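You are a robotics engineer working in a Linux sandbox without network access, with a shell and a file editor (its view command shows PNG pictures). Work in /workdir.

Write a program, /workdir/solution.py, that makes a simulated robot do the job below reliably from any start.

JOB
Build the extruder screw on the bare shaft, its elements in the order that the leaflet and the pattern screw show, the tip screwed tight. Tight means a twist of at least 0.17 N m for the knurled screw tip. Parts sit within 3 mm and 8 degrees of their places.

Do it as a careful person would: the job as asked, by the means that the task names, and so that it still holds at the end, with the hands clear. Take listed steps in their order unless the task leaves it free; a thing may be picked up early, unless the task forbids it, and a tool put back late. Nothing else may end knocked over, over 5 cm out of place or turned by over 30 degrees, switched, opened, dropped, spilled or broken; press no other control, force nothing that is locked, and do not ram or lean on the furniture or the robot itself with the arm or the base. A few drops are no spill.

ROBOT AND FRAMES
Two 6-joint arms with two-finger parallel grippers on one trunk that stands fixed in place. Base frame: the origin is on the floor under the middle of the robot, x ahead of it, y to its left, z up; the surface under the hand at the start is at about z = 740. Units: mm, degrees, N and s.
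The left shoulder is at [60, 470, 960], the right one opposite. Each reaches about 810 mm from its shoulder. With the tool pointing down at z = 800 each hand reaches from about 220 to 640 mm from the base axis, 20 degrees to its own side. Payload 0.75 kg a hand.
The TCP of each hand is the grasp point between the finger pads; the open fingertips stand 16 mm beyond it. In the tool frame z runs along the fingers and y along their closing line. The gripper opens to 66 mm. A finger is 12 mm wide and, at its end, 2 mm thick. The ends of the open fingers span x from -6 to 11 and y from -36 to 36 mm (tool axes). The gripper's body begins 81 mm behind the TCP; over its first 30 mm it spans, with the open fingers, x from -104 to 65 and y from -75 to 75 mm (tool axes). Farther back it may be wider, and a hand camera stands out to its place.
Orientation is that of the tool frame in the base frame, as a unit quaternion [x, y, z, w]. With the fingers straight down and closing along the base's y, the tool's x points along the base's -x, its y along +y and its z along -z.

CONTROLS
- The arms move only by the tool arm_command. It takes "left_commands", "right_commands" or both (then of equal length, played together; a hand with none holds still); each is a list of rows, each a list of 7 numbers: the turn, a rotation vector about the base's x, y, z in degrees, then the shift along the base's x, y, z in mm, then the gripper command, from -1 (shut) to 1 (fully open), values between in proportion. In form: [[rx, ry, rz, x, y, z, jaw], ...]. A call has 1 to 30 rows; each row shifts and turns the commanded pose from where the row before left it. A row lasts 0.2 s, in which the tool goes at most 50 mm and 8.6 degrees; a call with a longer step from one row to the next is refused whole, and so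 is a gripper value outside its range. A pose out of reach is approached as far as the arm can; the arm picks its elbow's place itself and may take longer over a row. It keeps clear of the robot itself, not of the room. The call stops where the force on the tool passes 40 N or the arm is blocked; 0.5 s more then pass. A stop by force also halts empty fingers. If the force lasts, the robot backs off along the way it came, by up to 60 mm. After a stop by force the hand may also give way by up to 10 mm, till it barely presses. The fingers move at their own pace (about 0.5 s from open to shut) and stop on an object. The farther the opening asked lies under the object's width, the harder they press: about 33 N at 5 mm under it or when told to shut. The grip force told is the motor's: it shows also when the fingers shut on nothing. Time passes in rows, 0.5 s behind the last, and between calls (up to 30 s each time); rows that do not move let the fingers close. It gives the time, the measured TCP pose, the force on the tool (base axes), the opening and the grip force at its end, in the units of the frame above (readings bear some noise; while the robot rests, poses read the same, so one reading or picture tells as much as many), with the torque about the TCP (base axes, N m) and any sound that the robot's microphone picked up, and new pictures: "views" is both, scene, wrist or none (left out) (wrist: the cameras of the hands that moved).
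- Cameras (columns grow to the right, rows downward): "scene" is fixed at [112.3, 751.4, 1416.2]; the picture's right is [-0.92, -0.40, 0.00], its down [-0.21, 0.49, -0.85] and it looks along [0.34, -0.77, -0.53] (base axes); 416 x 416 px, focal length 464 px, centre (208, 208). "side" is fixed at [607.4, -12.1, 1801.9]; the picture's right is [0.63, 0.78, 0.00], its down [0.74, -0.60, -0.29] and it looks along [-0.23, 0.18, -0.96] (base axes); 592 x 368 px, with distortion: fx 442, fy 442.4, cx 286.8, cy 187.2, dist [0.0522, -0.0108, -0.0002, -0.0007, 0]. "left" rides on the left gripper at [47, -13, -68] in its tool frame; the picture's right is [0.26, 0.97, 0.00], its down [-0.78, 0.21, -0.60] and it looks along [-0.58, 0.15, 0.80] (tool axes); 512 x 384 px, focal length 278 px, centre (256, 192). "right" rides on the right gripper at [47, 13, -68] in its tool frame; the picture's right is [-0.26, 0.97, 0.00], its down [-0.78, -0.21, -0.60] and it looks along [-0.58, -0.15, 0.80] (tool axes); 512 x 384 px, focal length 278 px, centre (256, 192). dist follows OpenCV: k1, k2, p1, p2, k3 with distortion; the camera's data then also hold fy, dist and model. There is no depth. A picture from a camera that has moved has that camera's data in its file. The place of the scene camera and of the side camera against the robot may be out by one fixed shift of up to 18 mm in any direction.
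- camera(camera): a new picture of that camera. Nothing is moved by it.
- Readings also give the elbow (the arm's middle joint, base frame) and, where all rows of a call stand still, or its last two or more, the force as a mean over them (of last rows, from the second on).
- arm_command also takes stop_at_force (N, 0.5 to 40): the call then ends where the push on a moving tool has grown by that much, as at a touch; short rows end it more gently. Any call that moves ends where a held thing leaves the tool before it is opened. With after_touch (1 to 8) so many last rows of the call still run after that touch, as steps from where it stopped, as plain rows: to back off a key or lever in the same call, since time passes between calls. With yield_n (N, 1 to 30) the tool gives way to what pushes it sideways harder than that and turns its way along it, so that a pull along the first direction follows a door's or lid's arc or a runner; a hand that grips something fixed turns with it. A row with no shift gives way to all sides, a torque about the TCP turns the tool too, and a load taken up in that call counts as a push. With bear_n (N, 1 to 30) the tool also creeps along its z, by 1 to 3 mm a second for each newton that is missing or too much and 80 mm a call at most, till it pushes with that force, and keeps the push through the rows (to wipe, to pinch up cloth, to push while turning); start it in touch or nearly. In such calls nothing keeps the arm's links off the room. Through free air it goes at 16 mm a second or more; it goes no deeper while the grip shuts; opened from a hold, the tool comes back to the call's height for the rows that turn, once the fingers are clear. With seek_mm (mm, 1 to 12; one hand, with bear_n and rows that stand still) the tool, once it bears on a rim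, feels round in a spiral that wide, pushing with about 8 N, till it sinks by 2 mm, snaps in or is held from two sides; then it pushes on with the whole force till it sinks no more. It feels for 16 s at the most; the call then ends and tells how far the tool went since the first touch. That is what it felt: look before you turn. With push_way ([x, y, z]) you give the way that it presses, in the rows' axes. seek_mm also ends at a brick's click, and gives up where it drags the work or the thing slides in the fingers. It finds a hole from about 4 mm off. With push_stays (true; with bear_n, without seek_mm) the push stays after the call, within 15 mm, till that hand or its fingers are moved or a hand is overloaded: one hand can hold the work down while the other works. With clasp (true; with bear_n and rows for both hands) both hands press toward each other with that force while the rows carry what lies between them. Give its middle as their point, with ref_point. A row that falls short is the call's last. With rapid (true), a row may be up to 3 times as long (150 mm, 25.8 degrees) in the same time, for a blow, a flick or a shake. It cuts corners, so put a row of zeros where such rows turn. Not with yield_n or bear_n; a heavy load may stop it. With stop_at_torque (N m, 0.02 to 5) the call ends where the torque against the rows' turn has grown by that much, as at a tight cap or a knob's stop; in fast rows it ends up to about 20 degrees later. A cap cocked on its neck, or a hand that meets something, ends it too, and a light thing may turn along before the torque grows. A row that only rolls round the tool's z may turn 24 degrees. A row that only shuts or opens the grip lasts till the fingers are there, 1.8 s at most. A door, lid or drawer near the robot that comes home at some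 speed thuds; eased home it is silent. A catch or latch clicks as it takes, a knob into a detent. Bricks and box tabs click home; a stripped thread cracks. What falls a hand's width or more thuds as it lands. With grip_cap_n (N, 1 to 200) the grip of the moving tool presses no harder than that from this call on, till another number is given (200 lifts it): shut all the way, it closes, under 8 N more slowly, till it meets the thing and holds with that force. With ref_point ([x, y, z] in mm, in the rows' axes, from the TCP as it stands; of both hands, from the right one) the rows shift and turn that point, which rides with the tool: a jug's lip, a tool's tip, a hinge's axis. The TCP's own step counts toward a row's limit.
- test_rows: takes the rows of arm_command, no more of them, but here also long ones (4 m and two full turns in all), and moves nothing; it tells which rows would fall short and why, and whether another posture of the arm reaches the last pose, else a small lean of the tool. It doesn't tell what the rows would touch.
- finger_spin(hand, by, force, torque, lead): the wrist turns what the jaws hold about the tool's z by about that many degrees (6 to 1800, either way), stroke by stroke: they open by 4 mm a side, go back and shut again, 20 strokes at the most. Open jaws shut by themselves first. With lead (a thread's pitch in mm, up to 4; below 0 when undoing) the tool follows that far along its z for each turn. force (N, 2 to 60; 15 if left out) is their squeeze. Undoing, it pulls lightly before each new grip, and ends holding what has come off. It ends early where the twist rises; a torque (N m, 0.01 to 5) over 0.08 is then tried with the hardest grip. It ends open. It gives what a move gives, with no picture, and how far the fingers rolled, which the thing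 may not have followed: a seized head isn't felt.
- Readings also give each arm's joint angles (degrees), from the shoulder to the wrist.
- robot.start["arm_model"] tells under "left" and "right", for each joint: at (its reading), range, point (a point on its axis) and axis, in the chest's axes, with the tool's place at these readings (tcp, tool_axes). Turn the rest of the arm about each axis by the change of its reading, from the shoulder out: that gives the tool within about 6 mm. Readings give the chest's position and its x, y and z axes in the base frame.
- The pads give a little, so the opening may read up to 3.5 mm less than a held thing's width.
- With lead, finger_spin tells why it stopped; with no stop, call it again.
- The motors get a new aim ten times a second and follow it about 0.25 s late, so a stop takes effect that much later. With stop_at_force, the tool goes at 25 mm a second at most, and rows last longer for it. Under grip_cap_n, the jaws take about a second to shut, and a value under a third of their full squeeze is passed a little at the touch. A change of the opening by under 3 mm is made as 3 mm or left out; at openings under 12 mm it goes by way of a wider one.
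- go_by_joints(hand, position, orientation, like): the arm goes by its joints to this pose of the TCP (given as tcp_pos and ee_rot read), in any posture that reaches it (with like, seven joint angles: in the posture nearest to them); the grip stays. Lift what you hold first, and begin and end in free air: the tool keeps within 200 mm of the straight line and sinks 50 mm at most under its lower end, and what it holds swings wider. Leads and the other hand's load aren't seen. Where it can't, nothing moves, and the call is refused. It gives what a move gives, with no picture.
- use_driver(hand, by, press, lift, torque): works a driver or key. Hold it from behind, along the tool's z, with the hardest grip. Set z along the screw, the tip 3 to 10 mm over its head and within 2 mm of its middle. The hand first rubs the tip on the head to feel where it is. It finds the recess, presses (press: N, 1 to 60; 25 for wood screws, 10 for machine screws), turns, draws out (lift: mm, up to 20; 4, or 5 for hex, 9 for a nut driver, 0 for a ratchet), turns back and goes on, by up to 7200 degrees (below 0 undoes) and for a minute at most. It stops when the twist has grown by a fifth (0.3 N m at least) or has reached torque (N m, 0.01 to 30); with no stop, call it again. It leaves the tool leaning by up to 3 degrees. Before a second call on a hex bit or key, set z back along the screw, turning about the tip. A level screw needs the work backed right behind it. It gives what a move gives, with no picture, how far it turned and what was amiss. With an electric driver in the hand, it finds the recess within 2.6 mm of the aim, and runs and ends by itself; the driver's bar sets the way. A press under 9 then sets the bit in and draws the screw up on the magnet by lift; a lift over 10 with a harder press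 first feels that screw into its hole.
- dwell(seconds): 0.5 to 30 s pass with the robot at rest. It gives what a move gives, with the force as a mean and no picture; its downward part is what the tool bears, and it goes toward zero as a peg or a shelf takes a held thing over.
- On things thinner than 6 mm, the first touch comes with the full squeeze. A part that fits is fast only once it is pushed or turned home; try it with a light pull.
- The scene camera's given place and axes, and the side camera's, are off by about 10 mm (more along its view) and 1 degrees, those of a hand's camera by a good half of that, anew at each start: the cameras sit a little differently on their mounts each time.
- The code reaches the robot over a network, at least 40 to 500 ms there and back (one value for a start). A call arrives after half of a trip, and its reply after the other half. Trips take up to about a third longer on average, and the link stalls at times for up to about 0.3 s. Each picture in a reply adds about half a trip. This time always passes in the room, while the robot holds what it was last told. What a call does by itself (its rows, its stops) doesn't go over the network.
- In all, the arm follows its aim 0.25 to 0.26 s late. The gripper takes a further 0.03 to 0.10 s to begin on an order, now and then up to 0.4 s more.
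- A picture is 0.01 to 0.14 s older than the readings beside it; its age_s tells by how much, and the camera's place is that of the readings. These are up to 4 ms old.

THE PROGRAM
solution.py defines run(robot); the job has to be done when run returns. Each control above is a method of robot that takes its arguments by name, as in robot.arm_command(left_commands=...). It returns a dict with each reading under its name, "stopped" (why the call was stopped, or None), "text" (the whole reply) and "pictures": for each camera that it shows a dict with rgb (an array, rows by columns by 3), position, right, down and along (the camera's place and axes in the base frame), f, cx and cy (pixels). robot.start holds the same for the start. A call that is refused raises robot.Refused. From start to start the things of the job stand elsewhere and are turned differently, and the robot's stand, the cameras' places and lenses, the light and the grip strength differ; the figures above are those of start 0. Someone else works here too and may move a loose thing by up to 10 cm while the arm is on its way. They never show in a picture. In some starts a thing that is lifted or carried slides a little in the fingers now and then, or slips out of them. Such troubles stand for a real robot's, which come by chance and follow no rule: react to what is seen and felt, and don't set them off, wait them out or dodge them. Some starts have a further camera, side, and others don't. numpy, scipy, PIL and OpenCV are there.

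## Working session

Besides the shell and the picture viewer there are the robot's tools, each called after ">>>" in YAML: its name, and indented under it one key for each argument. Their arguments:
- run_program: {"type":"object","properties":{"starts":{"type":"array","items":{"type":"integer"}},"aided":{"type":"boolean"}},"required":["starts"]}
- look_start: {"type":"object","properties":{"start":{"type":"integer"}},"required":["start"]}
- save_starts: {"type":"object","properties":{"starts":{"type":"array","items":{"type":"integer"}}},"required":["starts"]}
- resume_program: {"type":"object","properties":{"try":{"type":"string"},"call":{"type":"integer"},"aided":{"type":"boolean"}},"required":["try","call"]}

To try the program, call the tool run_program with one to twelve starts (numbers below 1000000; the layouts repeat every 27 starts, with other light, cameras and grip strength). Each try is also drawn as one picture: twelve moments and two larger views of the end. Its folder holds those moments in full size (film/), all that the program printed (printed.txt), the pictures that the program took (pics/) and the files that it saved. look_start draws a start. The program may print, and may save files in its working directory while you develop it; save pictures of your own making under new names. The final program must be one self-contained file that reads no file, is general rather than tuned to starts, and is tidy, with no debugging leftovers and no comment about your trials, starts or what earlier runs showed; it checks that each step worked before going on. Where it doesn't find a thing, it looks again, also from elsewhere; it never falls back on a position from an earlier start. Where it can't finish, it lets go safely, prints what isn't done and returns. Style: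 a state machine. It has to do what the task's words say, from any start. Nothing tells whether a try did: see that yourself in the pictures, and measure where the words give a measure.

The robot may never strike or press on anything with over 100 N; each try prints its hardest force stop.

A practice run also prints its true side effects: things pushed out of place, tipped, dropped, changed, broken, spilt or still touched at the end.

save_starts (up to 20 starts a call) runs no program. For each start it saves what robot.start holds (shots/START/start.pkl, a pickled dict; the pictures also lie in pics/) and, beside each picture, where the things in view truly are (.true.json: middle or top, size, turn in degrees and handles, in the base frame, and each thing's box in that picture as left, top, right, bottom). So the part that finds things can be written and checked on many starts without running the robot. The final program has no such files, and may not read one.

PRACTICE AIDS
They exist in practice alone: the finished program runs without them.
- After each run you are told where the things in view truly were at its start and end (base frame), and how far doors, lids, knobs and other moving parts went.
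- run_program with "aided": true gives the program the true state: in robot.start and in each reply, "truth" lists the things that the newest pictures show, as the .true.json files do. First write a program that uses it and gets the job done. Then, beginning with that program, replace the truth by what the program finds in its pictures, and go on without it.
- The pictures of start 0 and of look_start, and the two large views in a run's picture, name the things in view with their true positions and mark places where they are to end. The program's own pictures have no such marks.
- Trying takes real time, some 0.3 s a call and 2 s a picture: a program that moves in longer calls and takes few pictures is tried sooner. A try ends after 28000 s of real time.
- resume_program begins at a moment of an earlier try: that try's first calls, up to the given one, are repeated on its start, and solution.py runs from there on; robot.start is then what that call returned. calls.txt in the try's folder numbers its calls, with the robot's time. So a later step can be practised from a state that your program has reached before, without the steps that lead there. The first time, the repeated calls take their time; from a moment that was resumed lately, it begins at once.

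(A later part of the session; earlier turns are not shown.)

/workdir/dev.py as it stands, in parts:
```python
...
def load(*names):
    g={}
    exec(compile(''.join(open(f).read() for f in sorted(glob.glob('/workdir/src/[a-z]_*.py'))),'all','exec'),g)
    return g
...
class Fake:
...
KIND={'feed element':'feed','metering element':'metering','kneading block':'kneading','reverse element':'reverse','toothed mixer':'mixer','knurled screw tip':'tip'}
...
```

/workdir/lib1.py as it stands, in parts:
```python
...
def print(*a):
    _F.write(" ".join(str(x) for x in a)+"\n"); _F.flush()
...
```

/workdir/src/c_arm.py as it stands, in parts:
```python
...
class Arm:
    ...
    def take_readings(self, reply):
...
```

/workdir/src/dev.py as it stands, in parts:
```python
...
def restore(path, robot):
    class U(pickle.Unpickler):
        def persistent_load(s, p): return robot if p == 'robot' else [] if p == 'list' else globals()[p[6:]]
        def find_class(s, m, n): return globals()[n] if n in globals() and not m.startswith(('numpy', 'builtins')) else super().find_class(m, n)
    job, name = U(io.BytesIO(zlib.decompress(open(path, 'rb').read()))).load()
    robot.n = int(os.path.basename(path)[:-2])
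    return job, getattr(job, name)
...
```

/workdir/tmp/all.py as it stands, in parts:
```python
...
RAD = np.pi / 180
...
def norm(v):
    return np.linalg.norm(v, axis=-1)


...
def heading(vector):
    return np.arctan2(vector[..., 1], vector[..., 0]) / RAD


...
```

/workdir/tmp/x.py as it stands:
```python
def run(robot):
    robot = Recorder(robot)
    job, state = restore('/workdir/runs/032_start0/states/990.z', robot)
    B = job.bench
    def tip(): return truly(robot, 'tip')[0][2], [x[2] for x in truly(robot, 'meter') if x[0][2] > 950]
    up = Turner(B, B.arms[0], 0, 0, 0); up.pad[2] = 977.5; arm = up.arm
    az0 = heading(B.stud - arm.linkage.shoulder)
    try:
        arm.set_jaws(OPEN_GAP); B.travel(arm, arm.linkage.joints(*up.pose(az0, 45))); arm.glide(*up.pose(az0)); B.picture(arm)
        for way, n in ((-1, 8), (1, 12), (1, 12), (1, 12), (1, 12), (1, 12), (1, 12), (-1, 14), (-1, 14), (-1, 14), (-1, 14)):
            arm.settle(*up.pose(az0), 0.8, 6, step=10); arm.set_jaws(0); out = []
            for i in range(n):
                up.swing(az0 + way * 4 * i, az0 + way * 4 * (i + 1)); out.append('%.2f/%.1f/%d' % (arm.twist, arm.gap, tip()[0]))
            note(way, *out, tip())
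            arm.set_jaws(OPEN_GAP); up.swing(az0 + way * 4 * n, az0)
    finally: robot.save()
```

```bash
cd /workdir && cat >> dev.py <<'E'
def trace(run,a,b,word=None,joints=False):
    """calls a..b of a run: believed tcp, and the true pose of the part nearest to it"""
    import os
    st,log=pickle.load(open(f'/workdir/runs/{run}/log.pkl','rb')); ns=sorted(int(f[:-2]) for f in os.listdir(f'/workdir/runs/{run}/states')); n0=ns[0]
    n=max(x for x in ns if x<=b-1); job,s=restore(f'/workdir/runs/{run}/states/{n}.z',Fake(st)); arms={x.name:x for x in job.bench.arms}
    for i in range(a,b):
        nm,k,r=log[i-n0]
        if nm!='arm_command': print(i+1,nm); continue
        arm=arms['left' if 'left_commands' in k else 'right']; arm.take_readings(r); tool,tcp=arm.pose
        T=[t for t in r.get('truth') or [] if t['name'] in KIND]; t=min(T,key=lambda t:norm(t['centre']-tcp)) if T else None
        print(i+1,len(k[arm.name+'_commands']),arm.name[0],tcp,'az %.1f lean %.1f roll %.1f'%(heading(tool[:,1])-90,np.arcsin(-tool[2,0])/RAD,np.arcsin(tool[2,1])/RAD),arm.gap,arm.read if joints else np.array(r[arm.name+'_wrist_force']),t and (t['name'][:4],t['centre'],t['yaw'],t['tilt']),r['stopped'] or '')
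E
grep -n "STATE\|TROUBLE" runs/034_start7/out.txt | head -32 | tr '\n' ' '; cat > tmp/k.py <<'E'
from dev import *
import re
L=[l for l in open('runs/034_start7/out.txt') if l.startswith(('STATE','TROUBLE'))]
i=[k for k,l in enumerate(L) if 'flats' in l][0]
a=int(L[i-1].split()[2]); b=int(L[i+3].split()[2]); print(L[i-1:i+4])
trace('034_start7',a,b)
E
./py tmp/k.py | cut -c1-170
```

```text
1:STATE survey 0 0 3:STATE gather 70 18 19:STATE plan 119 34 21:STATE pick 119 34 26:STATE thread 135 34 40:STATE check 155 35 42:STATE plan 158 35 44:STATE pick 158 35 49:STATE thread 175 35 73:TROUBLE the feed doesn't go on the shaft's flats 74:STATE recover 200 36 75:STATE thread 202 36 89:STATE check 222 37 91:STATE plan 225 37 93:STATE pick 225 37 98:STATE thread 240 38 123:TROUBLE the metering doesn't go on the shaft's flats 124:STATE recover 267 38 125:STATE thread 269 38 149:TROUBLE the metering doesn't go on the shaft's flats 150:STATE recover 297 39 151:STATE set_down 299 39 153:STATE gather 307 39 155:STATE plan 310 40 157:STATE pick 310 40 162:STATE thread 328 40 176:STATE check 349 41 178:STATE plan 352 41 180:STATE pick 352 41 185:STATE thread 367 42 199:STATE check 387 43 201:STATE plan 390 43 ['STATE thread 175 35\n', "TROUBLE the feed doesn't go on the shaft's flats\n", 'STATE recover 200 36\n', 'STATE thread 202 36\n', 'STATE check 222 37\n']
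176 26 l [ 486.89   -8.92 1017.41] az -71.1 lean 34.2 roll 0.1 22.7 [-12.   10.9  -4.9] ('feed', [495.0, -11.0, 1010.0], -91.0, 1) 
177 6 l [ 474.6   -14.   1011.26] az -71.5 lean 34.6 roll 0.2 22.7 [ 14.5 -15.1   2.2] ('feed', [483.0, -16.0, 1004.0], -91.0, 0) 
178 1 l [ 474.61  -13.99 1011.46] az -71.5 lean 34.6 roll 0.2 22.7 [ 14.1 -13.7   2.9] ('feed', [483.0, -16.0, 1004.0], -91.0, 0) 
179 camera
180 7 l [ 499.01   -4.86 1010.24] az -71.0 lean 34.4 roll 0.2 22.7 [-13.2  10.9  -3.9] ('feed', [507.0, -7.0, 1003.0], -90.0, 0) 
181 1 l [ 499.01   -4.96 1010.24] az -71.0 lean 34.4 roll 0.2 22.7 [-11.2  11.7  -3.7] ('feed', [507.0, -7.0, 1003.0], -90.0, 0) 
182 camera
183 7 l [ 482.51    2.12 1000.27] az -71.4 lean 34.1 roll 0.3 22.7 [ 12.9 -13.    1.2] ('feed', [490.0, 0.0, 993.0], -91.0, 1) 
184 4 l [483.27   1.64 989.77] az -71.2 lean 34.3 roll 0.4 22.7 [-0.4 -0.4 -0.8] ('feed', [491.0, -1.0, 982.0], -91.0, 1) 
185 3 l [483.52   0.21 982.42] az -71.6 lean 34.3 roll 0.1 22.7 [1.1 0.1 3.9] ('feed', [491.0, -2.0, 975.0], -91.0, 1) 
186 2 l [483.42   0.52 980.54] az -71.7 lean 34.1 roll 0.2 22.7 [ 12.9 -12.2   1.1] ('feed', [491.0, -2.0, 973.0], -91.0, 1) 
187 3 l [483.7   -0.05 979.8 ] az -71.3 lean 34.7 roll 0.1 22.7 [ 7.2 -3.8  7.5] ('feed', [491.0, -2.0, 972.0], -90.0, 3) 
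188 7 l [483.33  -0.37 980.65] az -64.5 lean 33.8 roll -0.1 22.7 [ 8.4 -9.6 -1.1] ('feed', [492.0, -2.0, 973.0], -83.0, 4) 
189 2 l [483.54  -0.48 980.62] az -64.4 lean 34.1 roll 0.1 22.7 [ 9.  -9.3  2.5] ('feed', [492.0, -2.0, 973.0], -83.0, 4) 
190 8 l [484.25  -0.47 980.3 ] az -78.5 lean 33.5 roll 0.1 22.7 [-15.3  14.   -1.5] ('feed', [491.0, -3.0, 973.0], -97.0, 4) 
191 3 l [484.21  -0.44 980.48] az -78.5 lean 34.1 roll 0.1 22.7 [ 7.  -4.9  0.4] ('feed', [491.0, -3.0, 973.0], -97.0, 4) 
192 3 l [484.58  -0.7  979.97] az -78.5 lean 34.6 roll 0.1 22.7 [ 2.2 -0.9 10.5] ('feed', [491.0, -3.0, 973.0], -97.0, 4) 
193 10 l [483.42  -0.65 980.63] az -57.3 lean 33.7 roll -0.0 22.7 [ 9.7 -8.8  1.4] ('feed', [492.0, -2.0, 973.0], -76.0, 5) 
194 2 l [483.35  -0.57 980.57] az -57.2 lean 34.2 roll 0.2 22.7 [ 9.7 -9.8  2.3] ('feed', [492.0, -2.0, 973.0], -76.0, 4) 
195 11 l [484.22  -0.45 980.03] az -85.3 lean 33.6 roll 0.0 22.7 [-14.6  12.4  -2.4] ('feed', [491.0, -3.0, 973.0], -104.0, 5) 
196 2 l [484.21  -0.58 980.22] az -85.5 lean 33.9 roll 0.3 22.7 [ 13.3 -10.7   4.5] ('feed', [491.0, -3.0, 973.0], -104.0, 4) 
197 3 l [484.86  -0.86 979.24] az -85.3 lean 34.6 roll -0.2 22.8 [ 1.6  1.2 14.3] ('feed', [491.0, -3.0, 972.0], -104.0, 5) 
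198 8 l [484.07  -0.9  979.74] az -71.3 lean 33.5 roll 0.3 22.7 [10.8 -9.9  1. ] ('feed', [492.0, -2.0, 972.0], -90.0, 6) 
199 3 l [484.05  -0.76 979.61] az -71.4 lean 34.0 roll 0.4 22.7 [ 8.6 -8.9  2.8] ('feed', [492.0, -3.0, 972.0], -90.0, 6) 
200 3 l [484.4   -1.43 977.62] az -71.4 lean 34.5 roll -0.1 22.8 [-0.5  3.  13.8] ('feed', [491.0, -2.0, 972.0], -90.0, 7) 
201 9 l [ 484.99   -2.07 1015.58] az -71.6 lean 35.0 roll 0.6 22.7 [-3.6  4.8 -1.2] ('feed', [493.0, -3.0, 1009.0], -90.0, 6) 
202 go_by_joints
203 6 l [ 488.93   -9.98 1018.52] az -70.8 lean 33.9 roll -0.0 22.7 [-12.6  11.6  -5.5] ('feed', [496.0, -11.0, 1012.0], -89.0, 7) 
204 6 l [ 474.94  -13.53 1013.89] az -71.4 lean 34.0 roll 0.2 22.7 [ 13.7 -13.9   3.7] ('feed', [482.0, -15.0, 1007.0], -90.0, 7) 
205 1 l [ 474.94  -13.52 1013.99] az -71.4 lean 34.0 roll 0.2 22.7 [ 14.6 -14.2   2.3] ('feed', [482.0, -15.0, 1008.0], -90.0, 7) 
206 camera
207 7 l [ 498.73   -3.91 1011.66] az -71.1 lean 33.9 roll 0.3 22.7 [ 3.3 -3.3  3.1] ('feed', [506.0, -5.0, 1005.0], -90.0, 7) 
208 1 l [ 498.73   -3.91 1011.47] az -71.1 lean 33.9 roll 0.3 22.7 [ 3.7 -3.2  2.9] ('feed', [506.0, -5.0, 1005.0], -90.0, 7) 
209 camera
210 8 l [482.23   2.72 998.26] az -72.6 lean 40.2 roll -0.0 22.7 [ 12.9 -12.    0.3] ('feed', [490.0, 1.0, 992.0], -91.0, 1) 
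211 1 l [481.84   3.33 999.05] az -72.5 lean 40.1 roll -0.0 22.7 [ 4.5 -3.5 -3.8] ('feed', [490.0, 2.0, 993.0], -91.0, 1) 
212 1 l [481.46   2.56 999.34] az -72.5 lean 40.1 roll 0.1 22.7 [-8.   7.1 -1. ] ('feed', [489.0, 1.0, 993.0], -91.0, 1) 
213 1 l [481.26   2.67 996.56] az -72.6 lean 39.8 roll 0.1 22.7 [-5.6  5.2 -1. ] ('feed', [489.0, 1.0, 991.0], -91.0, 1) 
214 4 l [481.05   2.2  984.43] az -72.9 lean 40.4 roll 0.1 22.7 [ 6.1 -5.9  1.3] ('feed', [488.0, 0.0, 978.0], -91.0, 1) 
215 2 l [481.01   3.12 980.85] az -72.6 lean 40.7 roll -0.1 22.7 [11.6 -9.  -0.9] ('feed', [488.0, 1.0, 975.0], -91.0, 1) 
216 2 l [482.1    2.37 977.33] az -72.5 lean 40.9 roll 0.2 22.7 [-0.9  0.   3.1] ('feed', [490.0, 0.0, 971.0], -91.0, 1) 
217 2 l [482.37   2.24 972.57] az -72.6 lean 40.8 roll 0.1 22.7 [ 4.1 -3.7  4.4] ('feed', [490.0, 0.0, 967.0], -91.0, 1) 
218 2 l [482.05   2.18 967.27] az -72.4 lean 41.0 roll 0.3 22.7 [10.9 -8.7  2.1] ('feed', [490.0, 0.0, 961.0], -91.0, 0) 
219 2 l [482.63   2.25 961.79] az -72.2 lean 40.9 roll 0.3 22.7 [ 2.1 -2.   4. ] ('feed', [490.0, 0.0, 956.0], -91.0, 0) 
220 2 l [482.1    2.21 958.23] az -72.3 lean 40.9 roll 0.2 22.7 [ 0.9 -1.4  3.6] ('feed', [490.0, 0.0, 952.0], -91.0, 1) 
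221 1 l [481.59   2.62 955.95] az -72.3 lean 40.7 roll 0.0 43.7 [ 0.9 -0.5  1.9] ('feed', [490.0, 0.0, 800.0], -90.0, 0) 
222 6 l [ 478.11   19.22 1003.79] az -72.2 lean 40.7 roll 0.2 43.7 [ 2.8 -2.1 -4.9] ('feed', [490.0, 0.0, 800.0], -90.0, 0) 
```

```bash
cd /workdir && grep -A1 -B1 "settle at" runs/034_start7/out.txt | cut -c1-140; cat > tmp/k.py <<'E'
from dev import *
L=[l for l in open('runs/034_start7/out.txt') if l.startswith(('STATE','TROUBLE'))]
i=[k for k,l in enumerate(L) if 'settle at' in l][0]
b=int(L[i+1].split()[2])
trace('034_start7',b-24,b,joints=True)
st,log=pickle.load(open('runs/034_start7/log.pkl','rb'))
print(set(l.split(':')[0] for n,k,r in log for l in r['text'].split('\n')))
print([(i,l) for i,(n,k,r) in enumerate(log) for l in r['text'].split('\n') if l.startswith(('sound','heard','mic'))])
E
./py tmp/k.py | cut -c1-470
```

```text
stroke [23. 23. 23. 23. 23. 23. 23. 23. 23. 23.] False [-0.08  2.01  0.14] [([490.0, 0.0, 986.0], 0, -67.0)]
TROUBLE the hand doesn't settle at the tip
STATE recover 953 65
--
stroke [22.5 22.5 22.5 22.5 22.5 22.5 22.5 22.5 22.5 22.5] False [ 0.61 -0.87  0.24] [([490.0, 0.0, 981.0], 0, 91.0)]
TROUBLE the hand doesn't settle at the tip
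STATE recover 1239 66
930 7 l [482.77   5.14 985.39] az -79.9 lean 44.8 roll 0.2 23.0 [-39.38  33.89  65.72 -36.8   47.69  57.22] ('knur', [490.0, 0.0, 986.0], -57.0, 0) 
931 7 l [483.99   5.26 985.43] az -89.7 lean 44.5 roll 0.1 23.0 [-37.5   38.45  57.52 -39.72  58.01  65.37] ('knur', [490.0, 0.0, 986.0], -67.0, 0) 
932 1 l [483.29   5.48 985.05] az -89.9 lean 44.3 roll 0.0 44.0 [-37.51  38.45  57.54 -39.69  58.2   65.37] ('knur', [490.0, 0.0, 986.0], -67.0, 0) 
933 21 l [474.14  -2.14 985.04] az -0.2 lean 44.5 roll 0.2 44.0 [-59.93  41.93  51.34  41.29  65.15 -69.71] ('knur', [490.0, 0.0, 986.0], -67.0, 0) 
934 2 l [475.22  -3.66 983.71] az -0.3 lean 44.3 roll 0.2 44.0 [-59.85  42.42  50.64  40.99  65.17 -69.34] ('knur', [490.0, 0.0, 986.0], -67.0, 0) 
935 1 l [475.32  -3.66 983.81] az -0.3 lean 44.3 roll 0.2 44.0 [-59.84  42.43  50.6   40.98  65.19 -69.31] ('knur', [490.0, 0.0, 986.0], -67.0, 0) 
936 1 l [475.61  -4.07 984.2 ] az -0.3 lean 44.3 roll 0.2 44.0 [-59.83  42.57  50.26  40.92  65.33 -69.16] ('knur', [490.0, 0.0, 986.0], -67.0, 0) 
937 2 l [475.95  -2.31 995.45] az 0.2 lean 44.8 roll 0.2 44.0 [-59.89  42.21  49.    41.14  66.77 -68.65] ('knur', [490.0, 0.0, 986.0], -67.0, 0) 
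938 3 l [475.4   -2.85 981.26] az -0.1 lean 44.2 roll 0.5 44.0 [-59.85  42.73  50.5   41.11  65.52 -69.42] ('knur', [490.0, 0.0, 986.0], -67.0, 0) 
939 1 l [475.98  -3.27 983.02] az -0.0 lean 44.1 roll 0.3 44.0 [-59.76  42.78  50.01  40.79  65.67 -69.16] ('knur', [490.0, 0.0, 986.0], -67.0, 0) 
940 1 l [476.47  -4.   987.37] az -0.1 lean 44.3 roll -0.1 44.0 [-59.75  42.66  49.49  40.71  65.82 -68.97] ('knur', [490.0, 0.0, 986.0], -67.0, 0) 
941 1 l [475.45  -3.08 982.92] az -0.1 lean 43.8 roll 0.4 44.0 [-59.75  42.79  49.88  40.51  65.9  -68.82] ('knur', [490.0, 0.0, 986.0], -67.0, 0) 
942 2 l [476.53  -2.31 991.27] az 0.1 lean 44.4 roll 0.3 44.0 [-59.77  42.52  49.06  40.87  66.59 -68.53] ('knur', [490.0, 0.0, 986.0], -67.0, 0) 
943 3 l [475.79  -0.85 983.75] az -0.1 lean 44.3 roll 0.5 44.0 [-59.73  42.2   51.02  41.19  65.41 -69.37] ('knur', [490.0, 0.0, 986.0], -67.0, 0) 
944 2 l [476.28  -2.58 986.  ] az 0.0 lean 44.4 roll 0.1 44.0 [-59.75  42.46  50.15  40.97  65.65 -69.26] ('knur', [490.0, 0.0, 986.0], -67.0, 0) 
945 1 l [476.38  -3.49 985.39] az -0.1 lean 44.2 roll 0.1 44.0 [-59.72  42.63  49.87  40.72  65.62 -69.02] ('knur', [490.0, 0.0, 986.0], -67.0, 0) 
946 1 l [475.73  -3.1  986.  ] az -0.1 lean 43.9 roll 0.4 44.0 [-59.75  42.76  49.39  40.47  66.26 -68.5 ] ('knur', [490.0, 0.0, 986.0], -67.0, 0) 
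947 2 l [477.07  -2.91 993.34] az -0.1 lean 44.8 roll 0.1 44.0 [-59.76  42.28  49.27  41.08  66.15 -68.62] ('knur', [490.0, 0.0, 986.0], -67.0, 0) 
948 3 l [476.48  -1.97 982.75] az 0.0 lean 44.2 roll 0.5 44.0 [-59.71  42.67  50.3   41.02  65.66 -69.24] ('knur', [490.0, 0.0, 986.0], -67.0, 0) 
949 1 l [476.74  -3.49 982.52] az -0.1 lean 43.9 roll 0.5 44.0 [-59.7   43.16  49.34  40.59  66.06 -68.67] ('knur', [490.0, 0.0, 986.0], -67.0, 0) 
950 1 l [476.52  -3.21 984.09] az -0.2 lean 43.7 roll 0.5 44.0 [-59.62  42.99  49.23  40.17  66.18 -68.21] ('knur', [490.0, 0.0, 986.0], -67.0, 0) 
951 1 l [475.39  -2.71 984.39] az -0.4 lean 43.3 roll 0.7 44.0 [-59.61  42.83  49.28  39.78  66.41 -67.74] ('knur', [490.0, 0.0, 986.0], -67.0, 0) 
952 3 l [476.24  -2.82 992.33] az -0.2 lean 44.3 roll -0.0 44.0 [-59.7   42.23  49.32  40.5   66.2  -68.39] ('knur', [490.0, 0.0, 986.0], -67.0, 0) 
953 3 l [476.67  -2.17 983.53] az -0.0 lean 44.2 roll 0.4 44.0 [-59.69  42.65  50.2   40.93  65.64 -69.15] ('knur', [490.0, 0.0, 986.0], -67.0, 0) 
{'right_wrist_force', 'right_torque', 'stopped in row 4 (right hand)', 'right_grip_force', 'left_elbow', 'right_joint angles', 'heard', 'right_mean force', 'left_wrist_force', 'clock', "right joints allow a turn about the tool's z of", 'right_tcp_pos', 'left_finger_gap', 'left_mean force', "left joints allow a turn about the tool's z of", 'left_ee_rot', 'right_ee_rot', 'left_torque', 'left_joint angles', 'chest axes', 'left_tcp_pos', 'left_grip_force', 'right_elbow'
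[(153, 'heard: thud'), (347, 'heard: thud'), (385, 'heard: thud')]
```

```bash
cd /workdir && wc -l src/*.py && cat build.sh && cat tmp/job.py tmp/r.sh
```

```text
   153 src/a_geometry.py
    80 src/b_room.py
   236 src/c_arm.py
   112 src/d_view.py
    38 src/dev.py
    58 src/e_fingers.py
   206 src/f_shapes.py
    98 src/g_atlas.py
    53 src/h_station.py
   116 src/i_parts.py
   308 src/k_bench.py
   186 src/m_plan.py
    72 src/n_hand.py
    85 src/o_turn.py
   283 src/z_job.py
  2084 total
#!/bin/bash
# ./build.sh tmp/x.py : dev build ; ./build.sh : final build (note() lines are dropped)
cd /workdir; if [ -n "$1" ]; then cat src/[a-z]_*.py src/dev.py $1 > solution.py; else cat src/[a-z]_*.py | grep -v '^ *note(' > solution.py; fi; python -m py_compile solution.py
def run(robot):
    robot = Recorder(robot)
    job = Job(robot)
    try: job.run(job.survey)
    finally: robot.save()
#!/bin/bash
# tmp/r.sh RUN N : build a job that resumes from a checkpoint
cat > /workdir/tmp/x.py <<EE
def run(robot):
    robot = Recorder(robot)
    job, state = restore('/workdir/runs/$1/states/$2.z', robot)
    try: job.run(state)
    finally: robot.save()
EE
/workdir/build.sh tmp/x.py
```

```bash
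cd /workdir && cat src/z_job.py
```

```text
# ---------------------------------------------------------------- the job

class Job:
    """The state machine: each state is a method that does one step, checks it and returns the next state."""

    PATIENCE = 12

    def __init__(self, robot):
        self.robot = robot
        self.bench = Bench(robot)
        self.order = ORDER + ("tip",)
        self.planner = self.move = self.grip = None
        self.searches = self.failures = 0

    def run(self, state):
        while state is not None:
            note("STATE", state.__name__, checkpoint(self, state), round(time.process_time()))
            try:
                state = state()
            except (Trouble, self.robot.Refused) as trouble:
                note("TROUBLE", trouble)
                print(f"{state.__name__}: {trouble}")
                self.failures += 1
                state = self.recover if self.failures < self.PATIENCE + 3 else self.give_up

    @property
    def wanted(self):
        return self.order[len(self.bench.stack)]

    def missing(self):
        kinds = list(self.order[len(self.bench.stack):])
        for part in self.bench.parts:
            if part.kind in kinds:
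                kinds.remove(part.kind)
        return kinds

    def survey(self):
        bench = self.bench
        for arm in bench.arms:
            arm.synchronise()
        bench.find_station()
        note("station", bench.shaft.place, yaw_of(bench.shaft.axes), bench.pattern.place, bench.leaflet.place, yaw_of(bench.leaflet.axes))
        bench.cover(bench.shaft.place, SEARCH_RADIUS, 2, len(self.order))
        bench.spots = bench.unknown_spots(0.3)
        return self.gather

    def gather(self):
        """Inspect the spots on the bench until all parts that are still needed are known."""
        bench = self.bench
        while bench.spots and self.missing():
            bench.spots.sort(key=lambda place: -norm(place - bench.busy.tcp))
            with contextlib.suppress(NoView):
                bench.inspect(bench.spots[-1])
            bench.spots.pop()
        return self.search if self.missing() else self.plan

    def search(self):
        """Picture the bench afresh for parts that are missing."""
        bench = self.bench
        self.searches += 1
        if self.searches > 4:
            print("not found: " + ", ".join(self.missing()))
            return self.give_up if self.wanted not in [part.kind for part in bench.parts] else self.plan
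        bench.maps = []
        bench.cover(bench.shaft.place, SEARCH_RADIUS, 2, len(self.missing()))
        bench.spots = bench.unknown_spots(0.2)
        return self.gather

    def plan(self):
        self.planner = Planner(self.bench, self.failures)
        self.move = move = self.planner.next_move([part for part in self.bench.parts if part.kind == self.wanted])
        note("move", move.arm.name, move.part.kind, move.part.place, move.lean, move.azimuth, round(move.cost, 1), move.place)
        return self.pick

    def pick(self):
        """Close in on the part by two pictures, grip it, lift it and measure it in the fingers."""
        bench, arm, part = self.bench, self.move.arm, self.move.part
        arm.set_jaws(OPEN_GAP)
        tool, tcp = self.move.grasp(part.axes, part.place)
        hover = tcp - 55 * way_in(tool)
        bench.travel(arm, arm.linkage.joints(tool, hover))
        for count, short in ((1, 55), (2, 16)):
            arm.settle(tool, tcp - short * way_in(tool), 2.5, 2)
            if not bench.sight_part(bench.picture(arm), part):
                bench.parts.remove(part)
                bench.spots = [part.place]
                raise Trouble(f"the {part.kind} is no longer where it was")
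            axes, place = bench.atlas.seen_lately(part, count)
            tool, tcp = self.move.grasp(axes, place)
        arm.settle(tool, tcp, 1.0, 3, step=6)
        note("at grasp", arm.tcp - tcp, place - part.place)
        arm.set_jaws(0)
        bench.parts.remove(part)
        self.grip = Grip(arm, part.kind, axes, place)
        self.grip.make_sure()
        arm.glide(tool, tcp + 40 * UP, step=8, learn=False)
        self.grip.measure(bench.picture(arm))
        return self.thread if self.move.place is None else self.set_down

    def set_down(self):
        bench, grip, arm = self.bench, self.grip, self.grip.arm
        tool, place = self.move.attitude, self.move.place

        def resting():
            return np.r_[(place - tool @ grip.place)[:2], TABLE - 0.5 + grip.depth(tool)]

        bench.travel(arm, arm.linkage.joints(tool, resting() + 40 * UP))
        grip.measure(bench.picture(arm))
        arm.settle(tool, resting() + 6 * UP, 1.5, 2, step=10)
        arm.glide(tool, resting(), step=2, learn=False)
        bench.spots = [np.r_[place[:2], TABLE + 10]]
        self.failures += 1
        self.let_go(55)
        return self.gather

    def let_go(self, back):
        arm = self.bench.busy
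        arm.set_jaws(OPEN_GAP)
        arm.load = self.grip = None
        tool, tcp = arm.pose
        arm.glide(tool, tcp - back * way_in(tool), step=12)

    def upright(self, shaft_axes):
        """The held part's attitude for going on the shaft, near to the planned one."""
        axes = straightened(self.move.attitude @ self.grip.axes, UP)
        if self.grip.kind == "tip":
            return axes
        return rz(wrap(heading(shaft_axes[:, 1]) - yaw_of(axes), 180)) @ axes

    def sight_stud(self):
        """Picture the held part and the stud together, from two places."""
        bench, grip, arm = self.bench, self.grip, self.grip.arm
        tool = grip.tool_for(self.upright(bench.shaft.axes), bench.stud)[0]
        tcp = beside_stud(tool, bench.stud)
        bench.travel(arm, arm.linkage.joints(tool, tcp + 10 * UP))
        for aside in (-12, 12):
            arm.settle(tool, tcp + aside * tool[:, 1], 3, 2)
            view = bench.picture(arm)
            grip.measure(view)
            seen = bench.sight_fixtures(view)
            note("stud", seen)
        bench.atlas.solve(1)
        axes, place = bench.atlas.seen_lately(bench.shaft, 2)
        note("shaft", bench.shaft.place, place - bench.shaft.place)
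        return self.upright(axes), place + (STUD_TOP - bench.shaft.place[2]) * UP

    def lower(self, axes, foot):
        """Lower the held part's underside to a point and say whether it got there."""
        self.grip.arm.glide(*self.grip.tool_for(axes, foot), step=3, learn=False)
        note("lower", foot, self.grip.foot - foot, self.grip.arm.reply[self.grip.arm.name + "_wrist_force"])
        return self.grip.foot[2] - foot[2]

    def over_stud(self, axes, stud):
        """Get the bore over the stud: where it lands on the stud's top, rub it round in a widening spiral."""
        grip, arm = self.grip, self.grip.arm
        arm.settle(*grip.tool_for(axes, stud + 5 * UP), 0.7, 4, step=10)
        note("hover", grip.foot - stud)
        self.lower(axes, stud - 7 * UP)
        sunk = max(stud[2] - 1.8, grip.foot[2] - 2.2)
        for start in range(0, 1800, 180):
            if grip.foot[2] < sunk:
                return True
            angles = start + np.arange(0, 181, 30)
            feet = stud - 7 * UP + rz(angles)[..., 0] * (0.8 + angles[:, None] / 450)
            path = arm.linkage.joints(*grip.tool_for(axes, feet))
            arm.follow(path[1:], path[0], learn=False)
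            note("spiral", start, grip.foot - stud, arm.reply[arm.name + "_wrist_force"])
        return grip.foot[2] < sunk

    def start_thread(self, axes):
        """Turn the tip into its thread and try it with a light pull."""
        grip, foot, axes = self.grip, self.grip.foot, rz(-12) @ axes
        self.lower(axes, foot - 3 * UP)
        foot = grip.foot
        self.lower(axes, foot + 8 * UP)
        if grip.foot[2] > foot[2] + 3:
            raise Trouble("the tip's thread doesn't take")

    def onto_flats(self, axes, aim):
        """Slide the element down the shaft; where it is held up, ease it and turn it a little."""
        end = max(LET_GO_LEVEL, self.bench.stack_top + 1)
        spins = [7, -7, 14, -14, 0]
        spin, level = 0, aim[2] - 7
        while level > end:
            level = max(level - 5, end)
            if self.lower(rz(spin) @ axes, np.r_[aim[:2], level]) > 3.5:
                if not spins:
                    raise Trouble(f"the {self.grip.kind} doesn't go on the shaft's flats")
                aim, spin = self.grip.foot, spins.pop(0)
                level = aim[2] + 2
                self.lower(rz(spin) @ axes, np.r_[aim[:2], level])

    def thread(self):
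        axes, stud = self.sight_stud()
        sunk = self.over_stud(axes, stud)
        if self.grip.kind == "tip":
            self.start_thread(axes)
        elif sunk:
            self.onto_flats(axes, np.r_[self.grip.foot[:2], stud[2]])
        else:
            raise Trouble(f"the {self.grip.kind} doesn't go over the stud")
        self.let_go(max(STUD_TOP + 12 - self.grip.foot[2], 40))
        return self.check

    def check(self):
        """See that the part has come to rest on the stack."""
        bench, kind, sights = self.bench, self.wanted, []
        place = np.r_[bench.stud[:2], bench.stack_top + HEIGHTS[kind] / 2 + 5.5 * (kind == "tip")]
        for _ in range(3):
            view = bench.look_at(place, (170, 220, 280), 55, unlike=sights, leans=(5, 20, 35, 50))
            sights.append(unit(place - view.eye))
            fit = Fit(view, SHAPES[kind], rz(90) @ bench.shaft.axes, place).search(2, level=False)
            fit.refine([0.5, 0.5, 3, 1, 1, 1])
            note("check", kind, round(fit.score, 2), fit.place - place)
            if fit.score > 0.3:
                bench.stack.append(kind)
                self.searches = self.failures = 0
                return self.tighten if kind == "tip" else self.plan
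        raise Trouble(f"the {kind} is not on the stack")

    def tighten(self):
        """Turn the tip until the fingers have slipped on it in three strokes, and see that it is seated."""
        turner = Turner(self.bench, *self.planner.strokes())
        note("strokes", turner.arm.name, turner.lean, turner.azimuths)
        turner.approach()
        turned = slips = 0
        while slips < 3:
            angle, slipped = turner.stroke()
            turned, slips = turned + angle, slips + slipped
            if turned > 9 * 360:
                raise Trouble("the tip doesn't get tight")
        gap = turner.sight()
        if gap is not None and gap > 1.5:
            raise Trouble("the tip is not seated")
        turner.leave()
        return self.finish

    def finish(self):
        for arm in self.bench.arms:
            self.bench.park(arm)
        print("The screw is built and its tip is tight.")

    def recover(self):
        """Get the hand clear, then try again with what it holds or look for what it has lost."""
        bench, grip, arm = self.bench, self.grip, self.bench.busy
        at_shaft = grip is not None and norm((grip.foot - bench.stud)[:2]) < 15
        if grip is not None and grip.holds:
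            tool, tcp = arm.pose
            arm.glide(tool, tcp + max(at_shaft * (STUD_TOP + 12 - grip.foot[2]), 12) * UP, step=4, learn=False)
            arm.synchronise()
            grip.failures += 1
            if self.move.place is None and grip.failures < 2 and self.failures < self.PATIENCE:
                return self.thread
            self.move.turn_back()
            return self.set_down
        if grip is not None and not at_shaft:
            bench.spots = [np.r_[grip.foot[:2], TABLE + 10]]
        if arm is not None:
            self.let_go(40 * (grip is not None or arm.clearance(bench.room(), arm.q)[0] < 20))
            arm.synchronise()
        if self.failures >= self.PATIENCE:
            return self.give_up
        if bench.leaflet is None:
            return self.survey
        return self.check if at_shaft else self.tighten if "tip" in bench.stack else self.gather

    def give_up(self):
        """Let go, get the hands clear if that can be done, and tell what is left to do."""
        left = [f"fit the {kind}" for kind in self.order[len(self.bench.stack):]] + ["tighten the tip"]
        print("Not done: " + ", ".join(left) + ".")
        try:
            for arm in self.bench.arms:
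                arm.set_jaws(OPEN_GAP)
                self.bench.park(arm)
        except (Trouble, self.robot.Refused) as trouble:
            print(f"The hands are not parked: {trouble}")


def run(robot):
    job = Job(robot)
    job.run(job.survey)
```

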